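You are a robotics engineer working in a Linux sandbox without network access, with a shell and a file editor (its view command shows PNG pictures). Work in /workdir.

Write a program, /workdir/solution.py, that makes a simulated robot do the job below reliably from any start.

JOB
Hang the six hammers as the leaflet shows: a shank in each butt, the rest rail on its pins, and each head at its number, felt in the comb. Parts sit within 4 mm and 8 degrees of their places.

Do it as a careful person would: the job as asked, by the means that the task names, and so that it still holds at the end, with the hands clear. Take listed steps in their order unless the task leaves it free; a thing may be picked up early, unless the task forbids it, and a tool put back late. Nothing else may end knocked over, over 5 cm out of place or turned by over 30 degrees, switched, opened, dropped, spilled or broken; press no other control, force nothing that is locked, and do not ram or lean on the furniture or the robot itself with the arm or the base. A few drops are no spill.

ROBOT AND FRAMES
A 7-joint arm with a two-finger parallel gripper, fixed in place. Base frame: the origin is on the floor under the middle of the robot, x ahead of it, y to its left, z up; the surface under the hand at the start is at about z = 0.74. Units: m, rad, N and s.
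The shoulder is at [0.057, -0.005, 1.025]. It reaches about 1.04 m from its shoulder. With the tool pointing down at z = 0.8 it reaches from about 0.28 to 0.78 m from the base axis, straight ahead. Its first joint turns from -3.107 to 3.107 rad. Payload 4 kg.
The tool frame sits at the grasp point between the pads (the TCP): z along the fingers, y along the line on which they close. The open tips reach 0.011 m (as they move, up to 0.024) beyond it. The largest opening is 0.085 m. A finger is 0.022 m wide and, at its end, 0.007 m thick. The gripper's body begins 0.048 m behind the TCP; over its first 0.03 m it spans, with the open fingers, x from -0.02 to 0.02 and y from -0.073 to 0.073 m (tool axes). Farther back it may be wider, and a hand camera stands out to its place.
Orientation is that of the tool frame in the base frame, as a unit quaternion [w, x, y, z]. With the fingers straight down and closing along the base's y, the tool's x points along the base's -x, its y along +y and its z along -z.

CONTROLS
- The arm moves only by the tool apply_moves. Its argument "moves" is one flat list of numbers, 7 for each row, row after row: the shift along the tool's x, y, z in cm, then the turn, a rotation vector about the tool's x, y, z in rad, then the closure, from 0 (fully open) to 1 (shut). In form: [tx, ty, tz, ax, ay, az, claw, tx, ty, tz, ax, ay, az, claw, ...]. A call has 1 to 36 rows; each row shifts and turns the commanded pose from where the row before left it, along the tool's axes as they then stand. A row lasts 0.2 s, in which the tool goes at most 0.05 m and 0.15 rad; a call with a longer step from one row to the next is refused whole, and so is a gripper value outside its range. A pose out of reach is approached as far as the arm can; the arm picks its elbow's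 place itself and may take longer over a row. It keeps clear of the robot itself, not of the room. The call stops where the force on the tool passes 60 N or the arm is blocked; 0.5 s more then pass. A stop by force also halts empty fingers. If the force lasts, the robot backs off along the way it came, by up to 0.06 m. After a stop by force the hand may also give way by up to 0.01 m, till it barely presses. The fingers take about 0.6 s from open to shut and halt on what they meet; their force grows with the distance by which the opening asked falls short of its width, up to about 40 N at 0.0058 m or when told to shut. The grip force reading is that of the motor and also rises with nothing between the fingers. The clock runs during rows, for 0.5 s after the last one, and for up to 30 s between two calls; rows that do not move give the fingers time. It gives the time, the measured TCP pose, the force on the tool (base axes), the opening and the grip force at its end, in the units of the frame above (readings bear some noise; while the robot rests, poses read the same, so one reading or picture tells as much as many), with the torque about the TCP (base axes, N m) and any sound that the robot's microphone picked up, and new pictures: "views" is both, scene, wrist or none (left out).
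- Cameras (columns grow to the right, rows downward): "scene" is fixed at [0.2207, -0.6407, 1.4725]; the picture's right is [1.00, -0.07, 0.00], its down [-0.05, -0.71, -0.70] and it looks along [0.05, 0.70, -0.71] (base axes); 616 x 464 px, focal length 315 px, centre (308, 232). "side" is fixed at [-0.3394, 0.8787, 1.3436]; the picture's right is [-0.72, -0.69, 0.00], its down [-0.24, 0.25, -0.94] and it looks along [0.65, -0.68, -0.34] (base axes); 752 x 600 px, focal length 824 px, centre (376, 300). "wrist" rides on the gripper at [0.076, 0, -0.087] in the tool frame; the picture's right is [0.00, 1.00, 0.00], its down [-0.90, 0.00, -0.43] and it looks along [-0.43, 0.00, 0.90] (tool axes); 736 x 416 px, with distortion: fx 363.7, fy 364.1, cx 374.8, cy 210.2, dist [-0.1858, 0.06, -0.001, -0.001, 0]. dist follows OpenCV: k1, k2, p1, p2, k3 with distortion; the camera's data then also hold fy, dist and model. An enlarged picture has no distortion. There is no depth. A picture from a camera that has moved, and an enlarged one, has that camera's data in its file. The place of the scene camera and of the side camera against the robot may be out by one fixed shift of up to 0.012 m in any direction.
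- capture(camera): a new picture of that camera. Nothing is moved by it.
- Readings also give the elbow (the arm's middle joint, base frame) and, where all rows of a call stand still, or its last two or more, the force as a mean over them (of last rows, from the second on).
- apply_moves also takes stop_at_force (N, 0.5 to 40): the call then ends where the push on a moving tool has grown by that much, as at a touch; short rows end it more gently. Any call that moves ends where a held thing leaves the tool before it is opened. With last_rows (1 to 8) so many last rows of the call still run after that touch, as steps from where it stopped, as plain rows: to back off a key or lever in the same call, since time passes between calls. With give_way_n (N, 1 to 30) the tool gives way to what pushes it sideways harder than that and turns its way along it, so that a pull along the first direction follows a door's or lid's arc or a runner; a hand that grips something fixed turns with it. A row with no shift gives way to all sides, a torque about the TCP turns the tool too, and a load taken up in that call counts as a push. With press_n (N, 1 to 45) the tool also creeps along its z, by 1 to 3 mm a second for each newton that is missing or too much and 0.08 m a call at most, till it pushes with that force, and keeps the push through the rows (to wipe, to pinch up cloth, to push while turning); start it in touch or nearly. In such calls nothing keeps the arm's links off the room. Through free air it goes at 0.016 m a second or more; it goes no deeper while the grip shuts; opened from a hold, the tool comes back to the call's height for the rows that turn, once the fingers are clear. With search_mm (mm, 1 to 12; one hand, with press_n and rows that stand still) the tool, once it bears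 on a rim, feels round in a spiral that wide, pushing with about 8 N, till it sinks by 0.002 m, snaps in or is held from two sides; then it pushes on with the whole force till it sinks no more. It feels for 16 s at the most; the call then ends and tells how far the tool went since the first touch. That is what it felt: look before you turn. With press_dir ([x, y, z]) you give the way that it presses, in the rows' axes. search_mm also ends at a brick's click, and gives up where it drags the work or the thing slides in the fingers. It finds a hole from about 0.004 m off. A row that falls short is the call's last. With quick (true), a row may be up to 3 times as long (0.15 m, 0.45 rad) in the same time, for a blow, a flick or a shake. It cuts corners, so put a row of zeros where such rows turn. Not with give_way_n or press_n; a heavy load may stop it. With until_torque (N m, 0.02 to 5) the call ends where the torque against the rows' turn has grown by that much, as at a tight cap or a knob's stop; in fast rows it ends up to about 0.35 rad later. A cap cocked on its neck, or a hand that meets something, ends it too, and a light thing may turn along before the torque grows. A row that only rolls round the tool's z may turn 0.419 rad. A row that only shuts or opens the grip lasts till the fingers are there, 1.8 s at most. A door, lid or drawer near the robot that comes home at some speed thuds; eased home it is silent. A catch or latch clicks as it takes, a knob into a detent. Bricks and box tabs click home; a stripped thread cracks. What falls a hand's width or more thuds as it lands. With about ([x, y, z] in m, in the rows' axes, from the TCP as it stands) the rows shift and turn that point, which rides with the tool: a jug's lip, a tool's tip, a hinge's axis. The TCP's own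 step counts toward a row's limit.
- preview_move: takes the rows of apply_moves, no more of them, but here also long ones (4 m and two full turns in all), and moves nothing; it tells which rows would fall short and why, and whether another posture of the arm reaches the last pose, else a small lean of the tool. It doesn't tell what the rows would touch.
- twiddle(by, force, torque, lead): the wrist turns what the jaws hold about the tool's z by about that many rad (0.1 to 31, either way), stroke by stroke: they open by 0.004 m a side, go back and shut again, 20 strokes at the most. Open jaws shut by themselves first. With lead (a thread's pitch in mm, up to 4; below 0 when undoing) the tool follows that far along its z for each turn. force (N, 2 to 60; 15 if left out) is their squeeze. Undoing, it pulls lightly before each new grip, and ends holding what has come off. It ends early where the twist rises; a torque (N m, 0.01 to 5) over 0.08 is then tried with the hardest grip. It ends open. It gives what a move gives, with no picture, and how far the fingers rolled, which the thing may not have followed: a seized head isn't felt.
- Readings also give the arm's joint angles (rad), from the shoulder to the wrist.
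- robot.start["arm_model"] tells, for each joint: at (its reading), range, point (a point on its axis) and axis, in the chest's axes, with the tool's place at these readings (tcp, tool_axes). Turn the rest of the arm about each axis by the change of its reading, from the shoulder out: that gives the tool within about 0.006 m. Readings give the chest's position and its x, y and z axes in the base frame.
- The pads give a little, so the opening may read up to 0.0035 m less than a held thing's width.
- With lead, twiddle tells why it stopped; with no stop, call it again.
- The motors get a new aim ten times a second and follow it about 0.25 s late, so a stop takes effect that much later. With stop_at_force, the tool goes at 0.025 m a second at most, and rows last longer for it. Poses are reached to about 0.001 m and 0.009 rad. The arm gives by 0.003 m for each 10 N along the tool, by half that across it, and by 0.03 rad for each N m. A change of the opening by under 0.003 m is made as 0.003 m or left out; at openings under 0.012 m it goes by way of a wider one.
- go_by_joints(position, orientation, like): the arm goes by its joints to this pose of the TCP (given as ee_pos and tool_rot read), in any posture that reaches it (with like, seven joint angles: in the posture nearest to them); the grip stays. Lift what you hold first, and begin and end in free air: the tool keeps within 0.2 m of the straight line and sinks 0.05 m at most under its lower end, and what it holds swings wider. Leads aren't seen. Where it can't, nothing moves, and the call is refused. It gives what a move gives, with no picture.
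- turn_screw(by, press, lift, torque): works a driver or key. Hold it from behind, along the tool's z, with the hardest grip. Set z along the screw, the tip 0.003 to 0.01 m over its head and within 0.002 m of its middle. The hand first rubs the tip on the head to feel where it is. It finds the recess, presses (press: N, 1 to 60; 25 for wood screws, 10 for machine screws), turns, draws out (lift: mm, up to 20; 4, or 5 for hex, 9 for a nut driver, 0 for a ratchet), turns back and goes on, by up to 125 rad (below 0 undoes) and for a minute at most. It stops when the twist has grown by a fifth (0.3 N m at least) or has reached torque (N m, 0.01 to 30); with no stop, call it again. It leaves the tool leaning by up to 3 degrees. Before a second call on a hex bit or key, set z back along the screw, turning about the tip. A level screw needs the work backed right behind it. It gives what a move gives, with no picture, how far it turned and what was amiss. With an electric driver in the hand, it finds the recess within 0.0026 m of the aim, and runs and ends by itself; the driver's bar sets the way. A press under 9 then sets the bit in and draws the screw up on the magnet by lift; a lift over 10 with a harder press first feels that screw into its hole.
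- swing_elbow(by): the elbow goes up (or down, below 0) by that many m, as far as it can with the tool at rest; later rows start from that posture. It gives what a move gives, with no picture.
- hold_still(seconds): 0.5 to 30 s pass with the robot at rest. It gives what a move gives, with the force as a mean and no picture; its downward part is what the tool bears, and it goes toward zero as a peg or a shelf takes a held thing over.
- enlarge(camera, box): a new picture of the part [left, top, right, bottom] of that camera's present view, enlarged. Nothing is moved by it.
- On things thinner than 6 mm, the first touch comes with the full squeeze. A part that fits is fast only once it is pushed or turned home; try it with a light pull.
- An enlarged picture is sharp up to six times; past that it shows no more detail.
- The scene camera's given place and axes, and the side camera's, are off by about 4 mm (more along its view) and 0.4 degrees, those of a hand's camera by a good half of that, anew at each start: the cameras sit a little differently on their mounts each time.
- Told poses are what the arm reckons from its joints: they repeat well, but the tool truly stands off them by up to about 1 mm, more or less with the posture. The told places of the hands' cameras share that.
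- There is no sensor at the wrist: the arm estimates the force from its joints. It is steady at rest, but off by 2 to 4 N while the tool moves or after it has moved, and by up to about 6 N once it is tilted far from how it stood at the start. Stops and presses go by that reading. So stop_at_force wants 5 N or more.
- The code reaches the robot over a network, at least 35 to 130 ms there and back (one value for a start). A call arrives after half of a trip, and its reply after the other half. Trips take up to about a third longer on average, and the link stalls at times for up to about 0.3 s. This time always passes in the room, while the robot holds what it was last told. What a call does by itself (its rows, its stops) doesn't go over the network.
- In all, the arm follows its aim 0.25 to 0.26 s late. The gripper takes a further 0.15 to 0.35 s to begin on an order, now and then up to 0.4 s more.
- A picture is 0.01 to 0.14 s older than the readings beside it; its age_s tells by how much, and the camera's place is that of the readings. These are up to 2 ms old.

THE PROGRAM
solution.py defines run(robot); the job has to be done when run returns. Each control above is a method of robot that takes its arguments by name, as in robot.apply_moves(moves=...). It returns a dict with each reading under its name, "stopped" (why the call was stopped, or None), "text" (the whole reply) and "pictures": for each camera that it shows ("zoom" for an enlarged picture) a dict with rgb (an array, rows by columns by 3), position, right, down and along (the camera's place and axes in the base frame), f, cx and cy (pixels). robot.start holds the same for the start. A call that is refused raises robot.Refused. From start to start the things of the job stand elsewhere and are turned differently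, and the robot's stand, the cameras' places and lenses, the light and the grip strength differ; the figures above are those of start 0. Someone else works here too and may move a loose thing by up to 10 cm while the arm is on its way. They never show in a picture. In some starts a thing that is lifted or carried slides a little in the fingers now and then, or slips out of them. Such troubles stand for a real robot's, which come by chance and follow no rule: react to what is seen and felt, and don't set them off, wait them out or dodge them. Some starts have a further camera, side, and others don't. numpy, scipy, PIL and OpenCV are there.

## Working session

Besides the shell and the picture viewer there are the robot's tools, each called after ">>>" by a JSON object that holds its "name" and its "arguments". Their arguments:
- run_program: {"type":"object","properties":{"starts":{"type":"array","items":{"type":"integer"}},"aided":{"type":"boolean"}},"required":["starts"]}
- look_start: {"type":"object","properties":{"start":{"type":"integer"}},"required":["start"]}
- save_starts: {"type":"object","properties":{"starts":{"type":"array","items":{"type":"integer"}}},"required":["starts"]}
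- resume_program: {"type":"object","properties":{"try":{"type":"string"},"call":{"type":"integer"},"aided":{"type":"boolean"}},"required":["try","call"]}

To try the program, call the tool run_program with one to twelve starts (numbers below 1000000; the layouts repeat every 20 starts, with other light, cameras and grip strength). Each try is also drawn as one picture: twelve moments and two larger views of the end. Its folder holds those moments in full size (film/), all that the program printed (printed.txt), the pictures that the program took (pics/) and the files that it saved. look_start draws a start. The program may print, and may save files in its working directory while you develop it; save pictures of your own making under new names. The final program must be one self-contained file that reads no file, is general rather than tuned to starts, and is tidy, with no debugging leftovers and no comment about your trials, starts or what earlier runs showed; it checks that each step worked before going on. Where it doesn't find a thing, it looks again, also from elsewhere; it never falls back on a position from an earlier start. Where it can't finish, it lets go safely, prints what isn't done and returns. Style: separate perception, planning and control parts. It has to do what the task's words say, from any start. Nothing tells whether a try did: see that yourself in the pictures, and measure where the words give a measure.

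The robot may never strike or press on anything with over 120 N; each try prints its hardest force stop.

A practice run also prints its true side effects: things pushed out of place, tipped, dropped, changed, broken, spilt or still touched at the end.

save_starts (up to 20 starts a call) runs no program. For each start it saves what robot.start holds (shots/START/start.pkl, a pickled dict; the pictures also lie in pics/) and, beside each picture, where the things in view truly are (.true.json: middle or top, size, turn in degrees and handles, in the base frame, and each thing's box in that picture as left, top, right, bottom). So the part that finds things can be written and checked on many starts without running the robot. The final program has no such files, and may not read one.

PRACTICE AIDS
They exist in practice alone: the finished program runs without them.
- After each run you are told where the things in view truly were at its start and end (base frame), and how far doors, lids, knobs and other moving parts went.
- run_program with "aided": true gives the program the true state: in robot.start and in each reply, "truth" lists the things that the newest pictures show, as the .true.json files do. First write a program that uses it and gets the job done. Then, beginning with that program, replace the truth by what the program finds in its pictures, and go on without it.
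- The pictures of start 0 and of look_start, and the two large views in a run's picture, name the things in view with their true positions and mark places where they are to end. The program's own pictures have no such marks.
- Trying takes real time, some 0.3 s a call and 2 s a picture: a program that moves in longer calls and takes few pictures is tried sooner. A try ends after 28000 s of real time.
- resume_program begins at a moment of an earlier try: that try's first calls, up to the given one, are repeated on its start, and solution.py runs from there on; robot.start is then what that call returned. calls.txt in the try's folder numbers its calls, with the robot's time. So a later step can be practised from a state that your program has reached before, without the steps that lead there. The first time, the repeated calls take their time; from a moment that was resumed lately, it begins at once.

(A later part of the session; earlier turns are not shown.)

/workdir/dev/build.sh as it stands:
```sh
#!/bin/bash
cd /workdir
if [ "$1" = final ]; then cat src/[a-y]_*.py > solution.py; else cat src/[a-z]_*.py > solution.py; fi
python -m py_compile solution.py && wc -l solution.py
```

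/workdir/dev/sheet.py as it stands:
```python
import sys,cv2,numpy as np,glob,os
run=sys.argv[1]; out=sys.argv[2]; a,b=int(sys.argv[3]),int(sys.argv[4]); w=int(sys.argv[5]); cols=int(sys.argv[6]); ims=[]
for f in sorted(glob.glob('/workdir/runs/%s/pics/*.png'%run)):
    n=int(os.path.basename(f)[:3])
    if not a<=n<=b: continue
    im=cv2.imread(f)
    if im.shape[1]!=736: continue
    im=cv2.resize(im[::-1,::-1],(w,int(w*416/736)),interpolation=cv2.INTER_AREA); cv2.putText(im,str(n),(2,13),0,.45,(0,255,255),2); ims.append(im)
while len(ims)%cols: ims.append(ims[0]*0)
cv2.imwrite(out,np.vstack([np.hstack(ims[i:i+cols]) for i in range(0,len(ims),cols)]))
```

View /tmp/a.png

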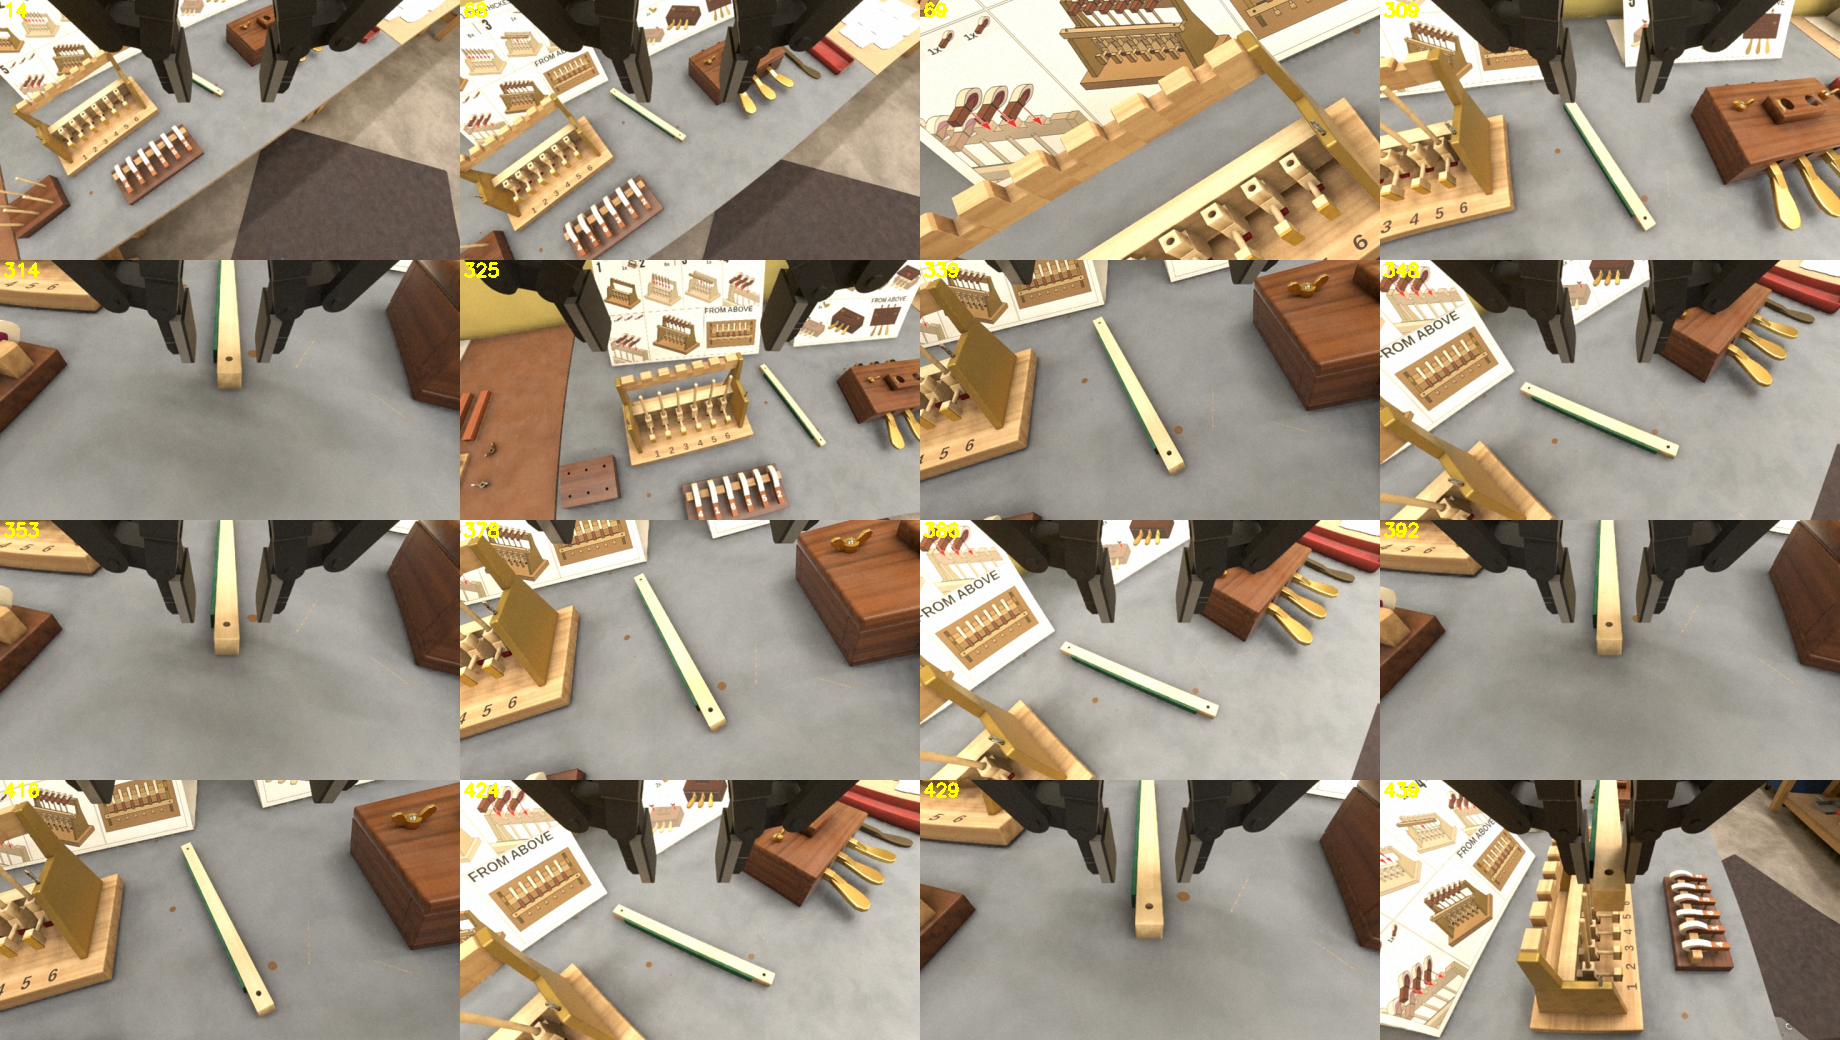

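```bash
cd /workdir; dev/build.sh; python dev/sheet.py 042_start905 /tmp/s905.png 0 999 128 14;  python dev/sheet.py 042_start906 /tmp/s906.png 0 999 128 14; python dev/sheet.py 042_start912 /tmp/s912.png 0 999 128 14; python dev/sheet.py 042_start901 /tmp/s901.png 0 999 128 14
```

```text
2230 solution.py
```

View /tmp/s906.png

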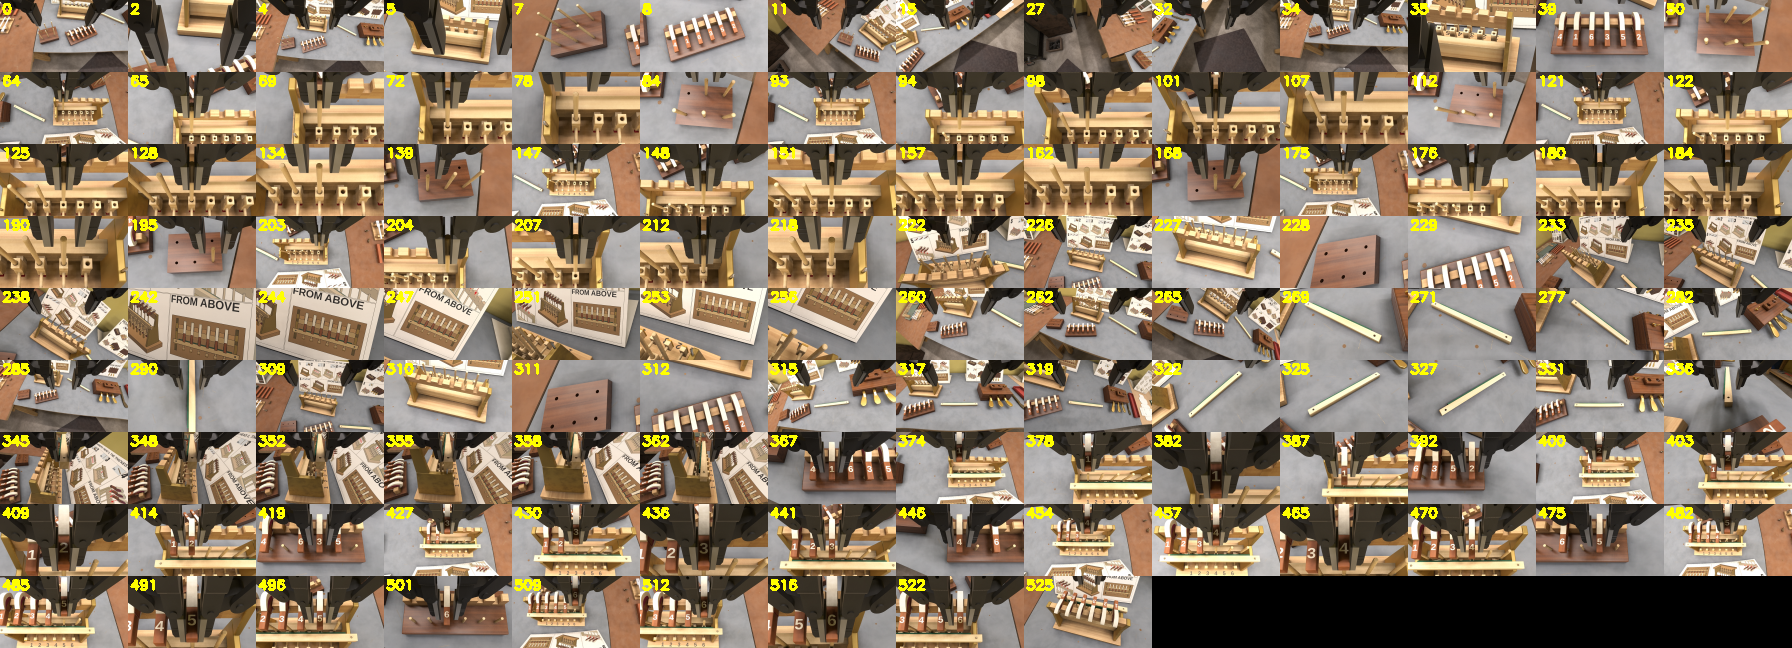

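View /tmp/s912.png

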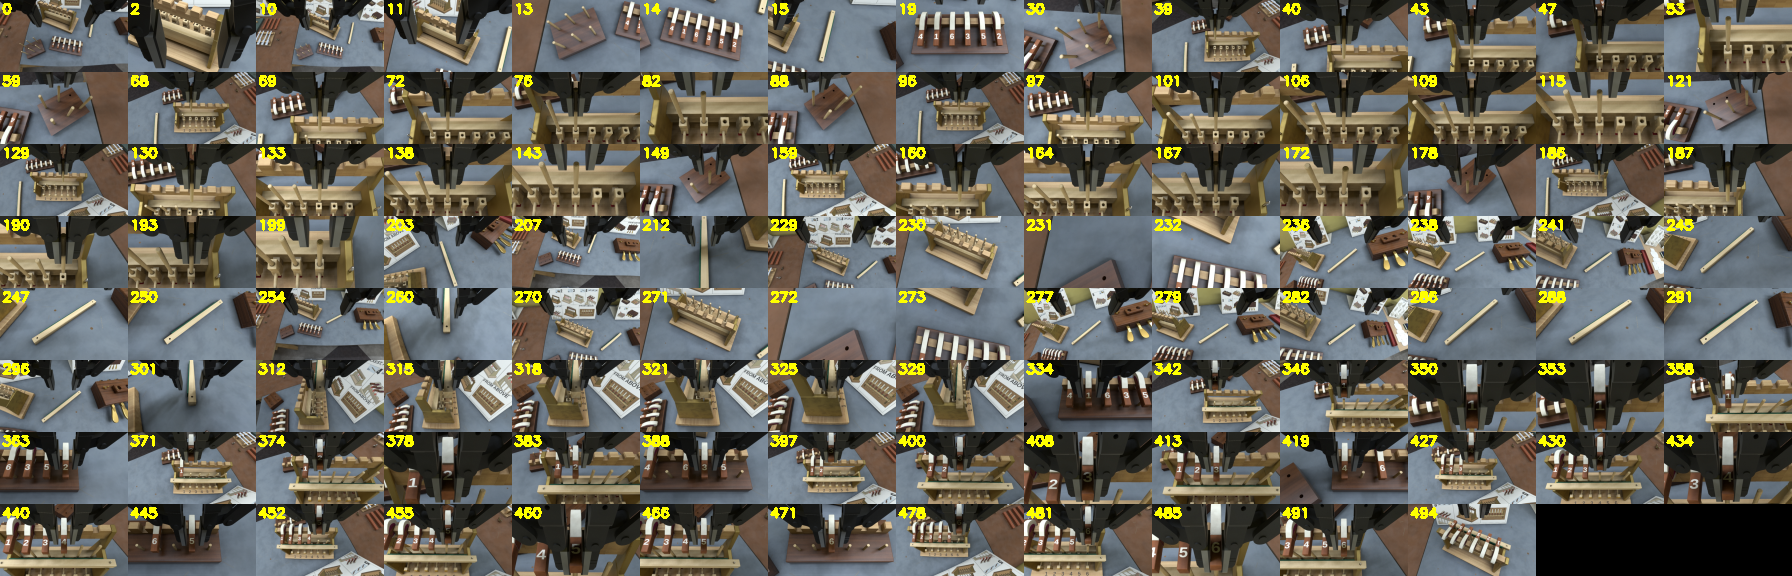

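View /tmp/s905.png

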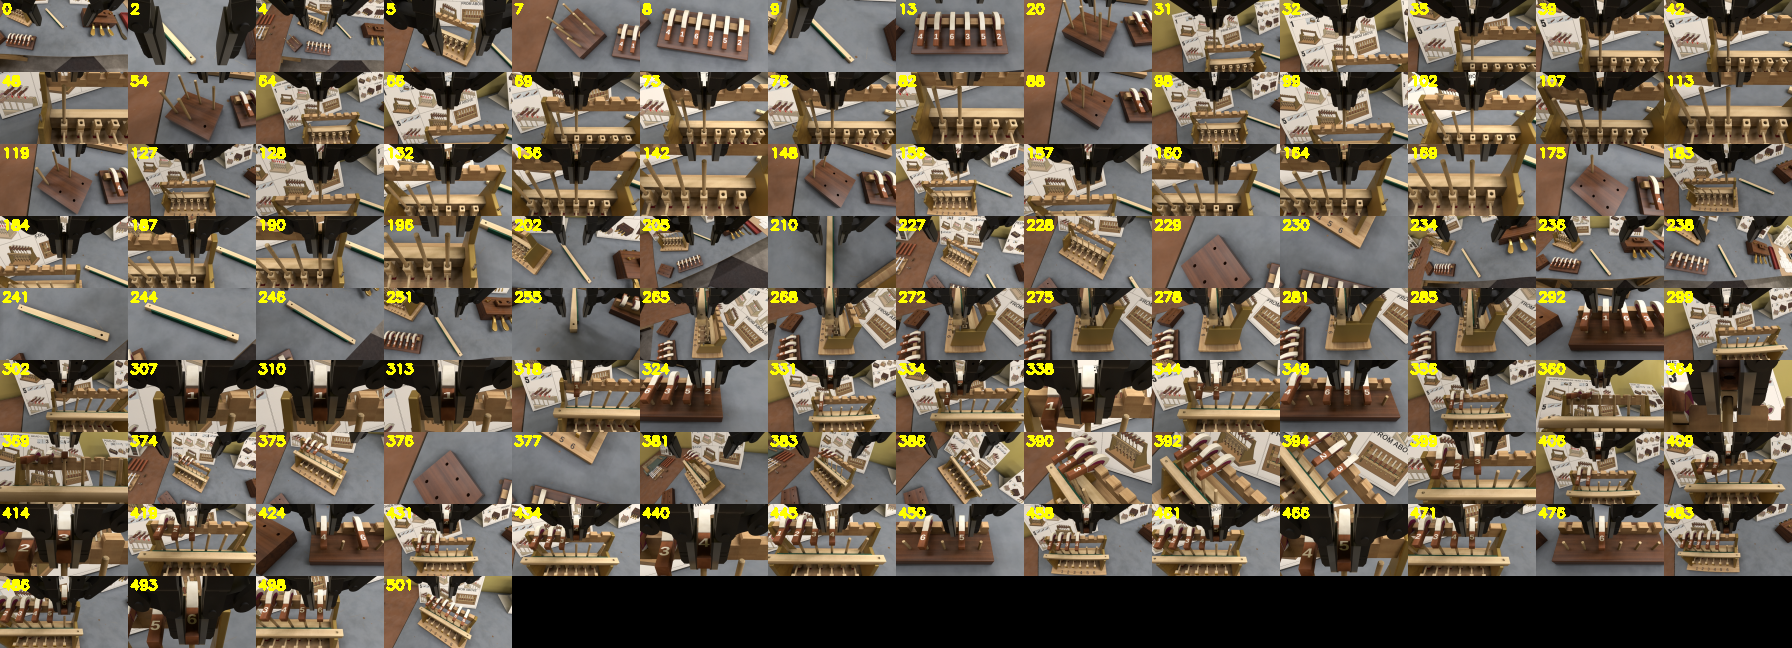

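View /tmp/s901.png

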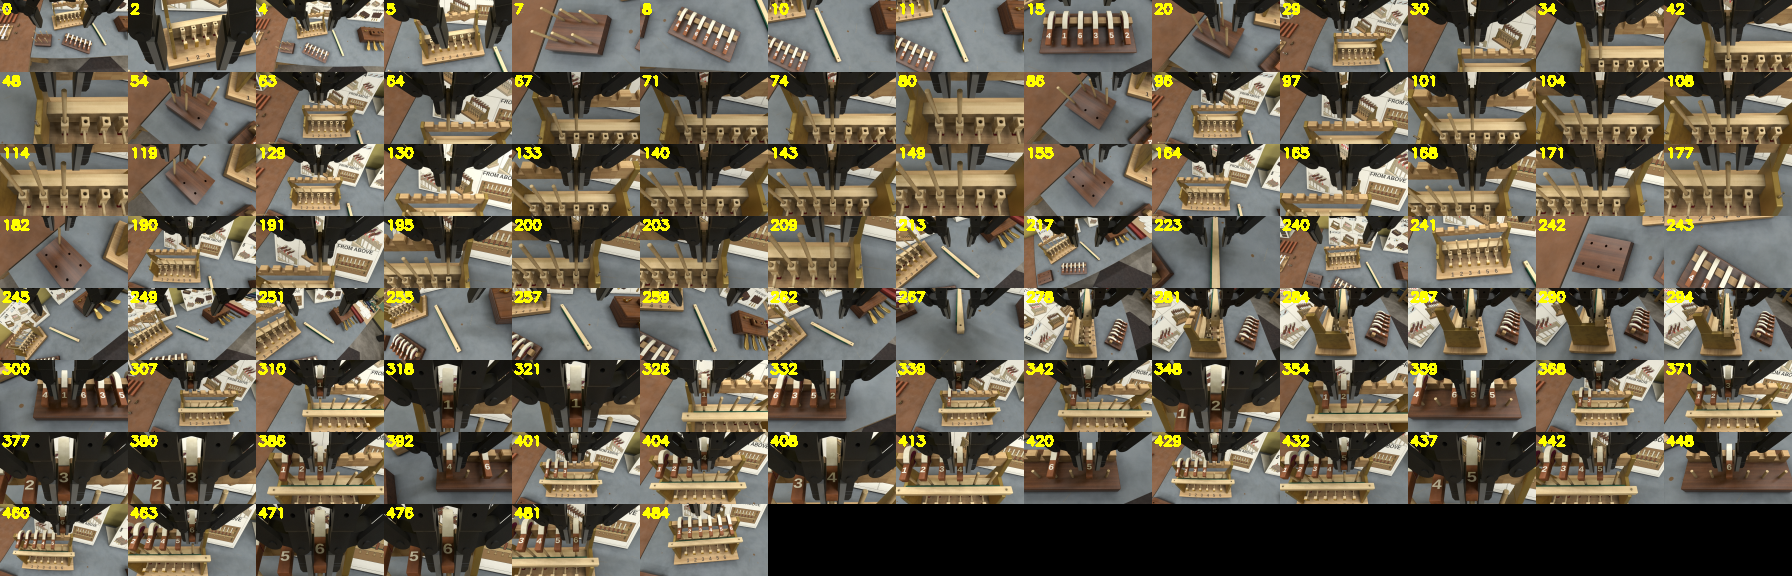

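>>> {"name": "run_program", "arguments": {"starts": [917,912,906], "aided": true}}

```text
start 917: the program ran to its end; ended at 983 s after 524 calls; force stops 0; side effects: none; picture: runs/043_start917/film.png
truly, at the start (base frame, m): hammer jig middle [0.741, -0.114, 0.828], turned -84.0 degrees; hammer shank middle [0.6, 0.149, 0.802], turned -84.0 degrees; felt hammer head middle [0.558, -0.142, 0.779], turned -87.0 degrees; hammer shank middle [0.647, 0.154, 0.802], turned -84.0 degrees; felt hammer head middle [0.564, -0.27, 0.779], turned -87.0 degrees; hammer shank middle [0.604, 0.11, 0.802], turned -84.0 degrees; felt hammer head middle [0.561, -0.206, 0.779], turned -87.0 degrees; hammer shank middle [0.651, 0.114, 0.802], turned -84.0 degrees; felt hammer head middle [0.557, -0.11, 0.779], turned -87.0 degrees; hammer shank middle [0.608, 0.07, 0.802], turned -84.0 degrees; felt hammer head middle [0.563, -0.238, 0.779], turned -87.0 degrees; hammer shank middle [0.655, 0.075, 0.802], turned -84.0 degrees; felt hammer head middle [0.56, -0.174, 0.779], turned -87.0 degrees; hammer rest rail middle [0.747, -0.386, 0.748], turned 19.0 degrees; shank stand middle [0.627, 0.112, 0.755], turned -84.0 degrees; wing nut middle [0.647, 0.376, 0.749], turned -90.0 degrees
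truly, at the end (base frame, m): hammer jig middle [0.741, -0.114, 0.828], turned -84.0 degrees; hammer shank middle [0.734, -0.099, 0.867], turned -107.0 degrees; felt hammer head middle [0.753, -0.032, 0.917], turned -84.0 degrees; hammer shank middle [0.744, -0.194, 0.866], turned -115.0 degrees; felt hammer head middle [0.756, -0.065, 0.917], turned -84.0 degrees; hammer shank middle [0.73, -0.067, 0.867], turned -101.0 degrees; felt hammer head middle [0.761, -0.096, 0.917], turned -85.0 degrees; hammer shank middle [0.741, -0.163, 0.866], turned -95.0 degrees; felt hammer head middle [0.765, -0.128, 0.917], turned -84.0 degrees; hammer shank middle [0.727, -0.035, 0.866], turned -95.0 degrees; felt hammer head middle [0.768, -0.16, 0.917], turned -84.0 degrees; hammer shank middle [0.738, -0.131, 0.866], turned -102.0 degrees; felt hammer head middle [0.77, -0.192, 0.917], turned -84.0 degrees; hammer rest rail middle [0.721, -0.116, 0.866], turned -84.0 degrees; head rack middle [0.557, -0.192, 0.761], turned -87.0 degrees; leaflet middle [1.022, -0.149, 0.873], turned -92.0 degrees
drops {}
t=348 pic 60 call 208 setback: cannot make out the rail
t=530 pic 81 call 268 setback: the fingers missed the rail
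t=619 pic 93 call 304 setback: the fingers missed the rail
end t=983 pics 144 calls 524

start 912: the program ran to its end; ended at 794 s after 450 calls; force stops 0; side effects: none; picture: runs/043_start912/film.png
truly, at the start (base frame, m): hammer jig middle [0.744, -0.011, 0.828], turned 64.0 degrees; hammer shank middle [0.461, 0.17, 0.802], turned -64.0 degrees; felt hammer head middle [0.54, -0.018, 0.779], turned -102.0 degrees; hammer shank middle [0.504, 0.191, 0.802], turned -64.0 degrees; felt hammer head middle [0.513, -0.143, 0.779], turned -102.0 degrees; hammer shank middle [0.479, 0.134, 0.802], turned -64.0 degrees; felt hammer head middle [0.527, -0.08, 0.779], turned -102.0 degrees; hammer shank middle [0.522, 0.155, 0.802], turned -64.0 degrees; felt hammer head middle [0.547, 0.013, 0.779], turned -102.0 degrees; hammer shank middle [0.497, 0.098, 0.802], turned -64.0 degrees; felt hammer head middle [0.52, -0.112, 0.779], turned -102.0 degrees; hammer shank middle [0.54, 0.119, 0.802], turned -64.0 degrees; felt hammer head middle [0.533, -0.049, 0.779], turned -102.0 degrees; hammer rest rail middle [0.709, -0.282, 0.748], turned 159.0 degrees; head rack middle [0.526, -0.064, 0.761], turned -102.0 degrees; shank stand middle [0.501, 0.144, 0.755], turned -64.0 degrees
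truly, at the end (base frame, m): hammer jig middle [0.744, -0.011, 0.828], turned 64.0 degrees; hammer shank middle [0.714, -0.085, 0.866], turned -97.0 degrees; felt hammer head middle [0.69, -0.074, 0.917], turned 64.0 degrees; hammer shank middle [0.756, 0.001, 0.866], turned -87.0 degrees; felt hammer head middle [0.705, -0.045, 0.917], turned 64.0 degrees; hammer shank middle [0.728, -0.057, 0.866], turned -86.0 degrees; felt hammer head middle [0.718, -0.016, 0.917], turned 64.0 degrees; hammer shank middle [0.77, 0.03, 0.867], turned -79.0 degrees; felt hammer head middle [0.733, 0.013, 0.917], turned 64.0 degrees; hammer shank middle [0.742, -0.028, 0.866], turned -77.0 degrees; felt hammer head middle [0.747, 0.041, 0.917], turned 64.0 degrees; hammer shank middle [0.784, 0.059, 0.866], turned -71.0 degrees; felt hammer head middle [0.761, 0.07, 0.917], turned 64.0 degrees; hammer rest rail middle [0.762, -0.02, 0.866], turned 64.0 degrees; leaflet middle [0.986, 0.0, 0.873], turned -90.0 degrees; head rack middle [0.526, -0.064, 0.761], turned -102.0 degrees
drops {}
t=287 pic 47 call 181 setback: the rail is no longer where it lay
end t=794 pics 113 calls 450

start 906: the program ran to its end; ended at 1018 s after 516 calls; force stops 0; side effects: none; picture: runs/043_start906/film.png
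truly, at the start (base frame, m): hammer jig middle [0.776, 0.105, 0.828], turned 84.0 degrees; hammer shank middle [0.522, 0.332, 0.802], turned -73.0 degrees; felt hammer head middle [0.557, 0.122, 0.779], turned -68.0 degrees; hammer shank middle [0.568, 0.346, 0.802], turned -73.0 degrees; felt hammer head middle [0.605, 0.004, 0.779], turned -68.0 degrees; hammer shank middle [0.534, 0.293, 0.802], turned -73.0 degrees; felt hammer head middle [0.581, 0.063, 0.779], turned -68.0 degrees; hammer shank middle [0.58, 0.307, 0.802], turned -73.0 degrees; felt hammer head middle [0.545, 0.152, 0.779], turned -68.0 degrees; hammer shank middle [0.546, 0.255, 0.802], turned -73.0 degrees; felt hammer head middle [0.593, 0.034, 0.779], turned -68.0 degrees; hammer shank middle [0.592, 0.269, 0.802], turned -73.0 degrees; felt hammer head middle [0.569, 0.093, 0.779], turned -68.0 degrees; hammer rest rail middle [0.744, -0.208, 0.748], turned -118.0 degrees; shank stand middle [0.557, 0.3, 0.755], turned -73.0 degrees; head rack middle [0.571, 0.077, 0.761], turned -68.0 degrees
truly, at the end (base frame, m): hammer jig middle [0.776, 0.105, 0.828], turned 84.0 degrees; hammer shank middle [0.779, 0.088, 0.866], turned -104.0 degrees; felt hammer head middle [0.747, 0.027, 0.917], turned 84.0 degrees; hammer shank middle [0.789, 0.184, 0.866], turned -93.0 degrees; felt hammer head middle [0.749, 0.059, 0.917], turned 84.0 degrees; hammer shank middle [0.776, 0.056, 0.866], turned -101.0 degrees; felt hammer head middle [0.753, 0.09, 0.917], turned 85.0 degrees; hammer shank middle [0.785, 0.152, 0.866], turned -91.0 degrees; felt hammer head middle [0.755, 0.123, 0.917], turned 84.0 degrees; hammer shank middle [0.773, 0.025, 0.866], turned -99.0 degrees; felt hammer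 head middle [0.759, 0.154, 0.917], turned 84.0 degrees; hammer shank middle [0.782, 0.12, 0.866], turned -90.0 degrees; felt hammer head middle [0.763, 0.186, 0.917], turned 84.0 degrees; hammer rest rail middle [0.795, 0.103, 0.866], turned -96.0 degrees; leaflet middle [0.99, 0.105, 0.873], turned -91.0 degrees; head rack middle [0.571, 0.076, 0.761], turned -68.0 degrees
drops {}
t=318 pic 49 call 189 setback: cannot make out the rail
t=550 pic 74 call 264 setback: the rail slipped out of the fingers
end t=1018 pics 135 calls 516
```

```bash
cd /workdir; cat src/c_bench.py
```

```text
# ---- What is known of the things on the table ----------------------------------------

# How far a pose may be out: three shifts and three turns.
STANDING_DOUBT = np.array([3, 3, 1.2, 0.004, 0.004, 0.015])
SPOTTED_DOUBT = np.array([7, 7, 1.5, 0.004, 0.004, 0.05])
CAMERA_DOUBT = np.array([9, 9, 9, 0.007, 0.007, 0.007])

# Shares of a model's visible edges that a picture bears out.
FAINT_FIT, FAIR_FIT, GOOD_FIT, SURE_FIT, CLEAR_FIT = 0.36, 0.42, 0.5, 0.55, 0.68

# How a part may shift in the fingers: slides (mm), swings (degrees), the doubt of a swing, and
# how much lower it may then hang (mm).
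Play = collections.namedtuple("Play", "slides swings swing_doubt sag")
SHANK_PLAY = Play((0, 7, 14, 21, 28), (0,), 0.018, 20)
SLANTED_SHANK_PLAY = Play((0, 5), range(0, 41, 8), 0.06, 20)
PLUMB_SHANK_PLAY = Play((0, 7, 14), (0,), 0.006, 20)
HEAD_PLAY = Play((0, 6, 12), range(0, 89, 8), 0.06, 64)
RAIL_PLAY = Play((0, 5), range(0, 21, 4), 0.03, 45)


class Part(Thing):
    """A thing that belongs on the jig."""

    def __init__(self, name, shape, play, local=None, carrier=None, held_shape=None):
        super().__init__(name, shape, local, carrier)
        self.play, self.free_shape, self.held_shape = play, shape, held_shape or shape
        self.seat = None  # its pose on the jig, in the jig's frame
        self.source = Thing("spot", None, self.local, carrier)  # where it was last picked up

    @property
    def spine(self):
        return self.pose @ self.free_shape.spine

    def hand_to(self, carrier, held=False):
        super().hand_to(carrier)
        self.shape = self.held_shape if held else self.free_shape


class Bench:
    """The things of the job and their poses, kept up to date from pictures."""

    def __init__(self):
        self.jig = Thing("jig", jig_shape())
        self.stand = Thing("shank stand", stand_shape())
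        self.rack = Thing("head rack", rack_shape())
        self.rail = Part("the rail", rail_shape(), RAIL_PLAY)
        self.shanks = [Part("shank", shank_shape(), SHANK_PLAY, shift(x, y, STAND_FLOOR_Z),
                            self.stand, held_shank_shape()) for x, y in STAND_HOLES]
        self.heads = [Part("head", head_shape(3), HEAD_PLAY, shift(x, RACK_PEG_Y, RACK_HEAD_Z),
                           self.rack) for x in SLOT_X]
        self.rail.seat = shift(0, PIN_Y, CHEEK_TOP_Z + RAIL_HALF)
        self.holders = [self.jig, self.stand, self.rack]
        self.everything = [*self.holders, self.rail, *self.shanks, *self.heads]
        self.missing = {*self.holders, self.rail}
        self.obstacles = []  # felt on the way to a part; the first may have been chance
        self.table = self.scene_camera = None

    def scenery(self):
        """The things whose places are known."""
        return [thing for thing in self.everything + self.obstacles[1:]
                if thing not in self.missing and thing.carrier not in self.missing]

    def besides(self, part):
        return [thing for thing in self.scenery() if thing is not part]

    def load_of(self, thing):
        return [part for part in self.everything if part.carrier is thing]

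    def gap(self, thing, where):
        """The distance of a thing at this pose from the others; negative if they overlap."""
        points = thing.at(where).points()
        gaps = [other.distance_to(points).min() for other in self.besides(thing)]
        return min(gaps, default=np.inf)

    def fit_standing(self, thing, where, view, doubt):
        """Fit a thing near a pose on the table; a stand or rack is known by its load, too."""
        things = [thing] if thing is self.jig else [thing, *self.load_of(thing)]
        kept, thing.pose = thing.pose, where
        result = fit(things, [view], self.scenery() + self.load_of(thing), doubt)
        thing.pose = kept
        return result

    def fit_in_row(self, thing, where, view, doubt):
        """The same, minding that jig and rack also fit fairly well when they are one slot off."""
        fits = [self.fit_standing(thing, where, view, doubt)]
        where, share = fits[0]
        if thing in (self.jig, self.rack) and 0.25 < share < CLEAR_FIT:
            fits += [self.fit_standing(thing, where @ shift(x), view, doubt / 2)
                     for x in both(SLOT_PITCH)]
        return max(fits, key=lambda result: result[1] + 0.06 * (result is fits[0]))

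    def track(self, thing, view, least=FAIR_FIT, wary=True):
        """Refine the pose of a thing that stands on the table; False if it is not there."""
        fitter = self.fit_in_row if wary else self.fit_standing
        where, share = fitter(thing, thing.pose, view, STANDING_DOUBT)
        if share >= least:
            thing.pose = where
        return share >= least

    def guesses(self, thing, view):
        """Poses at which a wide view may show a thing that stands on the table, the best first."""
        if self.table is None:
            self.table = table_tone(view)
        fits, lift = [], shift(z=RAIL_HALF * (thing is self.rail))
        for place, score in likely_places(thing.shape, view, self.table, 3):
            for flip in (0, np.pi) if score > 0.45 else ():
                guess = place @ turn(Z, flip) @ lift
                fits.append(self.fit_in_row(thing, guess, view, SPOTTED_DOUBT))
        fits.sort(key=lambda result: -result[1])
        return [where for where, share in fits if share > 0.33 and self.gap(thing, where) > -4][:2]

    def register(self, view):
        """Correct the pose of the scene camera by the jig; False if that does not show."""
        jig, doubt = self.jig, CAMERA_DOUBT
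        if self.scene_camera is not None:
            view.camera, doubt = self.scene_camera, doubt / 3
        seen, share = self.fit_in_row(jig, jig.pose, view, doubt)
        view.camera = jig.pose @ inverse(seen) @ view.camera
        self.scene_camera = view.camera if share >= GOOD_FIT else None
        return share >= GOOD_FIT

    def measure(self, part, views, doubt, about=ORIGIN):
        """Refine the pose of a part that has a little play; False if it is not there."""
        where, share = fit([part], views, self.scenery(), doubt, part.pose @ shift(*about), 0.15)
        if share >= 0.25:
            part.pose = where
        return share >= (FAINT_FIT if part in self.shanks else SURE_FIT)

    def fit_hold(self, part, views):
        """Fit a held part, also as its weight may have shifted it in the fingers."""
        pads, scenery, play = part.carrier.pose @ shift(z=9), self.besides(part), part.play
        across, middle = pads[:3, 1], pads[:3, 3]
        down = unit(across * across[2] - Z)
        swing_axis = across * np.sign(np.cross(Z, part.spine[:3, 3] - middle) @ across)
        doubt = (0.3, 0.25, 0.4, 0.005, 0.3 * play.swing_doubt, 0.005)
        where, share = fit([part], views, scenery, doubt, pads, 0.15)
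        fits = [(where, share + 0.03)]
        for slide, swing in itertools.product(play.slides, play.swings):
            moved = shift(*slide * down) @ turn(swing_axis, swing * DEGREE, middle)
            shifted, far = part.at(moved @ part.pose), bool(slide or swing)
            if not far or (fits[0][1] < 0.8 and shifted.distance_to([middle])[0] < 8):
                doubt = (0.8, 0.25, 2.5, 0.005, play.swing_doubt, 0.005)
                where, share = fit([shifted], views, scenery, doubt, moved @ pads, 0.15)
                fits.append((where, share - 0.08 * far))
        return max(fits, key=lambda result: result[1])[0]

    def measure_hold(self, part, views):
        """Find how a part sits in the fingers; a large shift is followed up step by step."""
        for _ in range(4):
            before = part.points()
            part.pose = self.fit_hold(part, views)
            if length(part.points() - before).max() < 3:
                break

    def rests(self, part, where):
        """Whether a part at this pose would touch the table or a known thing."""
        return min(part.at(where).points()[:, 2].min() - TABLE_Z, self.gap(part, where)) < 5

    def fit_loose(self, part, guess, views, colours):
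        """Fit a loose part near a guess, whatever side is up: its pose, and a score of it."""
        spine, scenery = part.shape.spine, self.besides(part)
        swing = 8 / np.ptp(part.shape.edges[:, :3], axis=0).max()
        fits = []
        for roll in np.arange(1 if part in self.shanks else 8) * np.pi / 4:
            frame = guess @ spine @ turn(X, roll)
            fits.append(fit([part.at(frame @ inverse(spine))], views, scenery,
                            (4, 2.5, 2.5, 0.22, swing, swing), frame))
        where, share = max(fits, key=lambda result: result[1] + 0.3 * colours.score_at(result[0]))
        return where, share * (colours.score_at(where) > 0.2 and self.rests(part, where))

    def loose_guesses(self, part, views, near, known):
        """Poses at which wide views may show a loose part, the best first: known ones, and
        others near a point."""
        colours = ColourEvidence(part.shape, views, self.table, self.besides(part))
        guesses = known + colours.likely_poses(near, 60 if part in self.shanks else 6)
        fits = [self.fit_loose(part, guess, views, colours) for guess in guesses]
        fits = [(where, share) for where, share in fits if share > FAINT_FIT]
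        fits.sort(key=lambda result: length(result[0][:2, 3] - near[:2]) / 1500 - result[1])
        return [where for where, _ in fits[:3]]

    def pin_down(self, part, views):
        """Measure a loose part in close views, right side up; False if it is not there."""
        colours = ColourEvidence(part.shape, views, self.table, self.besides(part))
        where, share = self.fit_loose(part, part.pose, views, colours)
        if part in self.heads:
            where = number_side_up(views, where, self.besides(part))
        elif where[2, 2] < 0:
            where = where @ turn(Y, np.pi, part.shape.spine[:3, 3])
        if part is self.rail and abs(where[2, 0]) < 0.025:
            roll = np.rint(heading_of(where[2, [2, 1]]) / (np.pi / 2)) * np.pi / 2
            where = pose(where[:3, 3], Z * heading_of(where[:3, 0])) @ turn(X, roll)
        height = part.at(where).points()[:, 2].min() - TABLE_Z
        part.pose = shift(z=-height * (height < 4)) @ where
        return share >= GOOD_FIT

    def bareness_in(self, view, part):
        """A function of points: the share of them with only the table or this part under them.
        Those whose places the view does not show count as it is told."""
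        table = colour_maps(view, self.table)["table"]

        def share(points, unseen):
            points = points * (1, 1, 0) + TABLE_Z * Z
            bare = view.sample(view.project(points[None]), table)[0] > 0.5
            bare |= part.hides(points, view.eye) | (part.distance_to(points) < 15)
            return np.where(view.shows(points, self.besides(part)), bare, unseen).mean()

        return share

    def number_shanks(self):
        """Give the shanks their butts, the nearest to the robot first."""
        self.shanks.sort(key=lambda shank: length(shank.pose[:2, 3]))
        for number, (shank, x) in enumerate(zip(self.shanks, SLOT_X), 1):
            shank.name, shank.seat = f"shank {number}", shift(x, BORE_Y, BORE_FLOOR_Z)

    def number_heads(self, view):
        """Read the numbers and sort the heads by them; False if they cannot be read."""
        numbers, likeness = read_numbers(view, [head.pose for head in self.heads])
        if likeness < 0.4:
            return False
        for head, number in zip(self.heads, numbers):
            head.name, head.seat = f"head {number}", shift(SLOT_X[number - 1], BORE_Y, HUNG_HEAD_Z)
            head.shape = head.free_shape = head_shape(number)
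            head.held_shape = held_head_shape(number)
        self.heads.sort(key=lambda head: head.name)
        return True

    def face_rail(self, view):
        """Settle which side of the lying rail bears the green cloth; False if neither shows it."""
        green, scores = colour_maps(view, self.table)["green"], []
        xs, ys = np.meshgrid(np.linspace(-95, 95, 40), np.linspace(7, 15, 9))
        strip = np.dstack([xs, ys, np.full(xs.shape, 5.0)])
        options = [self.rail.pose @ turn(Z, flip) for flip in (0, np.pi)]
        for where in options:
            scores.append(view.sample(view.project(mapped(where, strip)), green).max(0).mean())
        self.rail.pose = options[int(np.argmax(scores))]
        return max(scores) > 0.3 + min(scores) and self.track(self.rail, view)

    def seat(self, part, lift=0.0):
        return self.jig.pose @ shift(z=lift) @ part.seat

    def is_home(self, part):
        """Whether a part was last seen at its place on the jig."""
        seat = self.seat(part) @ part.free_shape.spine
        offset = part.spine[:3, 3] - seat[:3, 3]
        tilt = max(angle_between(part.spine[:3, 0], seat[:3, 0]),
                   angle_between(part.pose[:3, 2], Z))
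        return (part not in self.missing and length(offset) < 4 and abs(offset[2]) < 3
                and tilt < 6 * DEGREE)
```

```bash
cd /workdir; awk '/^PIC 80 /,/^PIC 82 /' runs/043_start917/log.txt | cut -c1-200; echo ....; awk '/^PIC 92 /,/^PIC 94 /' runs/043_start917/log.txt | cut -c1-170; echo ...;  awk '/^PIC 104 /,/^PIC 106 /' runs/043_start917/log.txt | cut -c1-170; echo ==== 906;  awk '/^PIC 72 /,/^PIC 75 /' runs/043_start906/log.txt | cut -c1-220
```

```text
PIC 80 f=363 t=510 call 257
   fit e rail q=0.56 [-2.4  1.   0.7] [-0.1 -0.   0.1] 1
  mv 2   [ 676.5 -372.5  969.3] F [ 0.6  0.5 -0.4] op 35.6 S712 e0.4 q -0.42 1.01 0.54 0.52 -0.48 1.50 -2.65   
  mv 6   [ 624.1 -428.8  964.8] F [-0.1  0.6 -0.4] op 35.6 S708 e0.3 q -0.67 0.99 0.36 0.56 -0.55 1.51 -1.96   
  mv 5 g [ 624.8 -427.6  793.2] F [ 0.9 -0.3 -0.2] op 35.6 S670 e0.3 q -0.63 1.11 0.32 0.87 -0.58 1.11 -1.80   
PIC 81 f=363 t=521 call 261
   fit e rail q=0.58 [-0.2  0.1  1.2] [-0.  -0.  -0.1] 1
  mv 2   [ 624.4 -429.1  793.8] F [ 0.3 -0.9 -0.2] op 35.6 S671 e0.2 q -0.64 1.11 0.32 0.86 -0.58 1.13 -1.80   
  mv 2   [ 623.7 -427.6  793.7] F [ 0.9 -1.1 -0.8] op 35.6 S669 e0.2 q -0.64 1.11 0.32 0.87 -0.58 1.12 -1.80   
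  mv 7 g [ 624.6 -428.1  766.9] F [ 1.6 -0.3 -1. ] op 35.6 S668 e0.2 q -0.64 1.15 0.31 0.88 -0.59 1.07 -1.78   
  mv 2 g [ 624.3 -428.6  768.4] F [ 1.5 -0.1 -0.6] op 35.6 S669 e0.2 q -0.64 1.15 0.31 0.88 -0.59 1.08 -1.78   
  mv 2   [ 624.5 -428.5  768.3] F [ 1.8 -0.2 -0.4] op 15.8 S669 e0.2 q -0.64 1.15 0.31 0.88 -0.59 1.08 -1.78   
  mv 2   [ 624.5 -428.5  768.3] F [ 1.8  0.  -0.5] op 36.0 S669 e0.2 q -0.64 1.15 0.31 0.88 -0.59 1.08 -1.78   
  mv 3   [ 623.6 -427.1  792.8] F [ 1.3 -0.2 -1.2] op 36.0 S666 e0.2 q -0.63 1.10 0.32 0.90 -0.59 1.09 -1.80   
!! SETBACK the fingers missed the rail
== search the rail
  mv 6   [ 624.2 -427.9  965.3] F [ 1.5  0.2 -1.1] op 36.0 S704 e0.3 q -0.65 0.98 0.36 0.59 -0.54 1.49 -1.96   
  mv 2   [ 624.3 -427.9  964.8] F [ 1.7  0.1 -0.9] op 85.0 S704 e0.3 q -0.65 0.98 0.36 0.59 -0.54 1.49 -1.96   
== find 
  mv 11   [ 624.7  -96.9 1171.2] F [ 1.5  0.  -0.3] op 85.0 S711 e0.4 q -0.01 0.67 0.55 0.54 -0.37 1.90 -2.99   
PIC 82 f=363 t=536 call 272
....
PIC 92 f=363 t=593 call 293
   fit e rail q=0.52 [ 3.4 -0.5  0.5] [-0.1 -0.   0.1] 1
  mv 2   [ 681.4 -361.5  969.3] F [ 1.7  0.5 -1.3] op 36.4 S709 e0.4 q -0.61 1.00 -0.34 0.53 0.30 1.46 2.78   
  mv 36   [ 632.3 -422.2  963.9] F [ 0.7  1.1 -0.8] op 36.4 S711 e0.2 q -0.67 1.00 0.25 0.54 -0.43 1.50 -1.74   
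  mv 3   [ 629.5 -425.2  964.1] F [ 0.7  0.7 -0.1] op 36.4 S711 e0.2 q -0.68 1.01 0.28 0.53 -0.47 1.52 -2.00   
  mv 5 g [ 629.9 -426.5  793.4] F [1.9 0.9 1.3] op 36.4 S673 e0.2 q -0.66 1.12 0.25 0.84 -0.51 1.11 -1.86   
PIC 93 f=363 t=611 call 298
   fit e rail q=0.59 [3.3 0.8 1.3] [-0.   0.1 -0.1] 1
  mv 2   [ 633.6 -423.2  795.1] F [2.1 0.7 1.1] op 36.4 S670 e0.2 q -0.64 1.11 0.25 0.86 -0.51 1.09 -1.86   
  mv 7 g [ 632.7 -423.   767.2] F [2.6 0.5 0. ] op 36.4 S671 e0.2 q -0.66 1.15 0.21 0.86 -0.48 1.06 -1.86   
  mv 2 g [ 633.2 -423.3  767.5] F [ 2.4  0.7 -0.7] op 36.4 S672 e0.2 q -0.66 1.15 0.21 0.85 -0.48 1.07 -1.86   
  mv 2   [ 633.  -423.3  767.1] F [ 2.5  0.5 -0.5] op 16.6 S672 e0.2 q -0.66 1.15 0.21 0.85 -0.48 1.06 -1.86   
  mv 2   [ 633.1 -423.3  767.2] F [ 2.5  0.4 -0.4] op 36.4 S672 e0.2 q -0.66 1.15 0.21 0.85 -0.48 1.06 -1.86   
  mv 3   [ 633.1 -423.2  793.7] F [ 1.6  1.  -0.5] op 36.4 S671 e0.2 q -0.66 1.11 0.21 0.86 -0.48 1.09 -1.87   
!! SETBACK the fingers missed the rail
== search the rail
  mv 6   [ 632.4 -423.6  965.8] F [-0.9 -0.2  0.2] op 36.4 S709 e0.2 q -0.68 1.00 0.25 0.55 -0.45 1.50 -2.01   
  mv 2   [ 632.4 -423.6  965.4] F [-0.8 -0.3  0.1] op 85.3 S709 e0.2 q -0.68 1.00 0.25 0.55 -0.45 1.50 -2.01   
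== find 
  mv 11   [ 624.3  -96.7 1170.4] F [0.9 0.3 0.1] op 85.3 S710 e0.3 q -0.04 0.66 0.44 0.54 -0.30 1.89 -3.02   
PIC 94 f=363 t=626 call 308
...
PIC 104 f=363 t=684 call 329
   fit e rail q=0.71 [-0.   0.6  0.6] [-0.2 -0.1  0.1] 1
  mv 2   [ 698.6 -353.7  968.6] F [ 1.2 -0.1 -0.4] op 35.6 S715 e0.4 q -0.58 1.04 -0.36 0.47 0.33 1.47 2.78   
  mv 36   [ 652.3 -412.6  965. ] F [0.7 1.1 0.9] op 35.6 S716 e0.1 q -0.66 1.03 0.17 0.47 -0.35 1.51 -1.68   
  mv 4   [ 648.  -417.4  963.7] F [ 1.2  1.7 -0.3] op 35.6 S717 e0.1 q -0.67 1.04 0.21 0.46 -0.41 1.53 -2.07   
  mv 5 g [ 648.2 -417.5  793.7] F [ 0.9 -0.3  1.2] op 35.6 S679 e0.1 q -0.66 1.13 0.15 0.80 -0.41 1.10 -1.95   
PIC 105 f=363 t=702 call 334
   fit e rail q=0.83 [0.  0.5 0.9] [-0.  -0.  -0.1] 1
  mv 2   [ 647.5 -416.5  794.2] F [ 1.4 -0.3  1. ] op 35.6 S678 e0.1 q -0.66 1.13 0.15 0.81 -0.41 1.10 -1.95   
  mv 7 g [ 647.4 -416.7  767.2] F [1.1 0.3 0.6] op 35.6 S673 e0.1 q -0.67 1.16 0.14 0.84 -0.41 1.03 -1.92   
  mv 2 g [ 647.5 -416.7  767.3] F [1.  0.4 0.6] op 35.6 S675 e0.1 q -0.66 1.16 0.15 0.82 -0.41 1.05 -1.93   
  mv 2   [ 647.4 -416.7  767.1] F [1.  0.4 0.7] op 19.4 S675 e0.1 q -0.66 1.16 0.15 0.82 -0.41 1.05 -1.93   
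  mv 6 g [ 647.1 -416.8  787.8] F [0.5 0.4 0.2] op 19.4 S677 e0.1 q -0.66 1.14 0.15 0.81 -0.41 1.09 -1.94 held@jig [271.3 -21.6  29.2] [ -0.2  -0.1 101.5]  
  mv 14   [ 390.8 -196.3 1011.9] F [ 0.9  0.3 -0.1] op 19.4 S441 e0.0 q -0.57 0.12 0.17 1.89 -0.29 1.02 -1.95 held@jig [  23.4 -252.7  254. ] [ -0.   -0.2 102.3]  
  mv 35   [ 484.5  -61.5 1012.4] F [ 0.7 -0.1 -1.9] op 19.4 S507 e0.3 q -0.43 0.38 -0.66 1.62 0.51 1.29 1.31 held@jig [  25.3 -251.4  254.4] [-0.4  0.  -0.5]  
== place_rail the rail
  mv 8   [ 703.2  -11.7 1013.5] F [ 2.   0.5 -0.9] op 19.4 S698 e0.5 q -0.04 0.92 -0.55 0.62 0.69 1.70 1.44 held@jig [ -0.7 -27.4 255. ] [0.3 0.2 0.1]  
PIC 106 f=363 t=723 call 343
==== 906
PIC 72 f=363 t=514 call 251
   fit e rail q=0.72 [ 0.3 -0.2  1.6] [ 0.1 -0.  -0.1] 1
== shift_part the rail 
  mv 36   [ 464.9 -109.  1153.6] F [-0.6 -0.1  0.8] op 36.0 S604 e0.2 q 0.13 0.26 0.56 1.24 -0.13 1.66 -1.92   
  mv 6   [ 429.9  -97.3 1178.1] F [ 1.6 -0.9 -1.3] op 36.0 S599 e0.2 q 0.25 0.18 0.65 1.27 -0.11 1.72 -2.63   
PIC 73 f=363 t=524 call 254
  mv 2   [ 430.   -97.3 1178.2] F [ 1.3 -1.  -1.4] op 33.2 S599 e0.2 q 0.24 0.18 0.65 1.27 -0.11 1.73 -2.63   
  mv 32   [ 741.7 -205.   966.3] F [ 0.8 -0.2 -0.7] op 33.2 S710 e0.2 q -0.46 1.01 -0.18 0.53 -0.11 1.47 1.46   
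  mv 5 g [ 745.5 -205.4  804.9] F [ 0.  -0.7 -0.4] op 33.2 S708 e0.2 q -0.45 1.23 -0.17 0.55 -0.10 1.33 1.49   
PIC 74 f=363 t=541 call 258
   fit e rail q=0.87 [ 0.2 -0.7  0.9] [-0.   0.  -0.1] 1
  mv 2   [ 745.5 -205.5  804.6] F [ 0.3 -0.9 -0.1] op 33.2 S707 e0.2 q -0.45 1.23 -0.17 0.56 -0.10 1.33 1.48   
  mv 9 g [ 745.2 -205.8  768.6] F [-0.2 -1.   1.7] op 33.2 S705 e0.2 q -0.45 1.27 -0.17 0.57 -0.10 1.28 1.49   
  mv 2 g [ 744.6 -205.9  768.6] F [-0.1 -1.3  0.9] op 33.2 S704 e0.2 q -0.45 1.27 -0.18 0.59 -0.10 1.26 1.50   
  mv 2   [ 744.6 -206.   768.7] F [ 0.1 -1.2  1.7] op 19.6 S704 e0.2 q -0.45 1.27 -0.18 0.59 -0.10 1.26 1.50   
  mv 6 g [ 744.9 -206.3  788.5] F [-0.4 -0.7 -0.8] op 19.6 S706 e0.2 q -0.45 1.25 -0.18 0.57 -0.10 1.30 1.49 held@jig [-313.8    3.5   28.7] [ -0.1   0.  157.3]  
== lay_down  33.7
  mv 10   [ 738.6 -202.6  966.5] F [ 0.6 -1.6  0.1] op 0.0 S708 e0.2 q -0.44 1.00 -0.15 0.55 -0.12 1.47 1.46 held@jig [-311.6    8.4  206.6] [  1.6   7.7 157.1] stopped in row 5: the held thing left th 
!! SETBACK the rail slipped out of the fingers
== search the rail
  mv 3   [ 738.6 -202.6  966.4] F [ 0.8 -1.1 -0.2] op 0.0 S708 e0.2 q -0.44 1.00 -0.15 0.55 -0.12 1.47 1.46   
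  mv 2   [ 738.6 -202.6  966.4] F [ 0.8 -1.2 -0.2] op 85.2 S708 e0.2 q -0.44 1.00 -0.15 0.55 -0.12 1.47 1.46   
== find 
  mv 18   [ 642.    84.5 1166.3] F [ 0.6 -1.2  0.5] op 85.2 S710 e0.4 q 0.02 0.69 -0.46 0.52 0.33 1.85 3.02   
PIC 75 f=363 t=558 call 268
```

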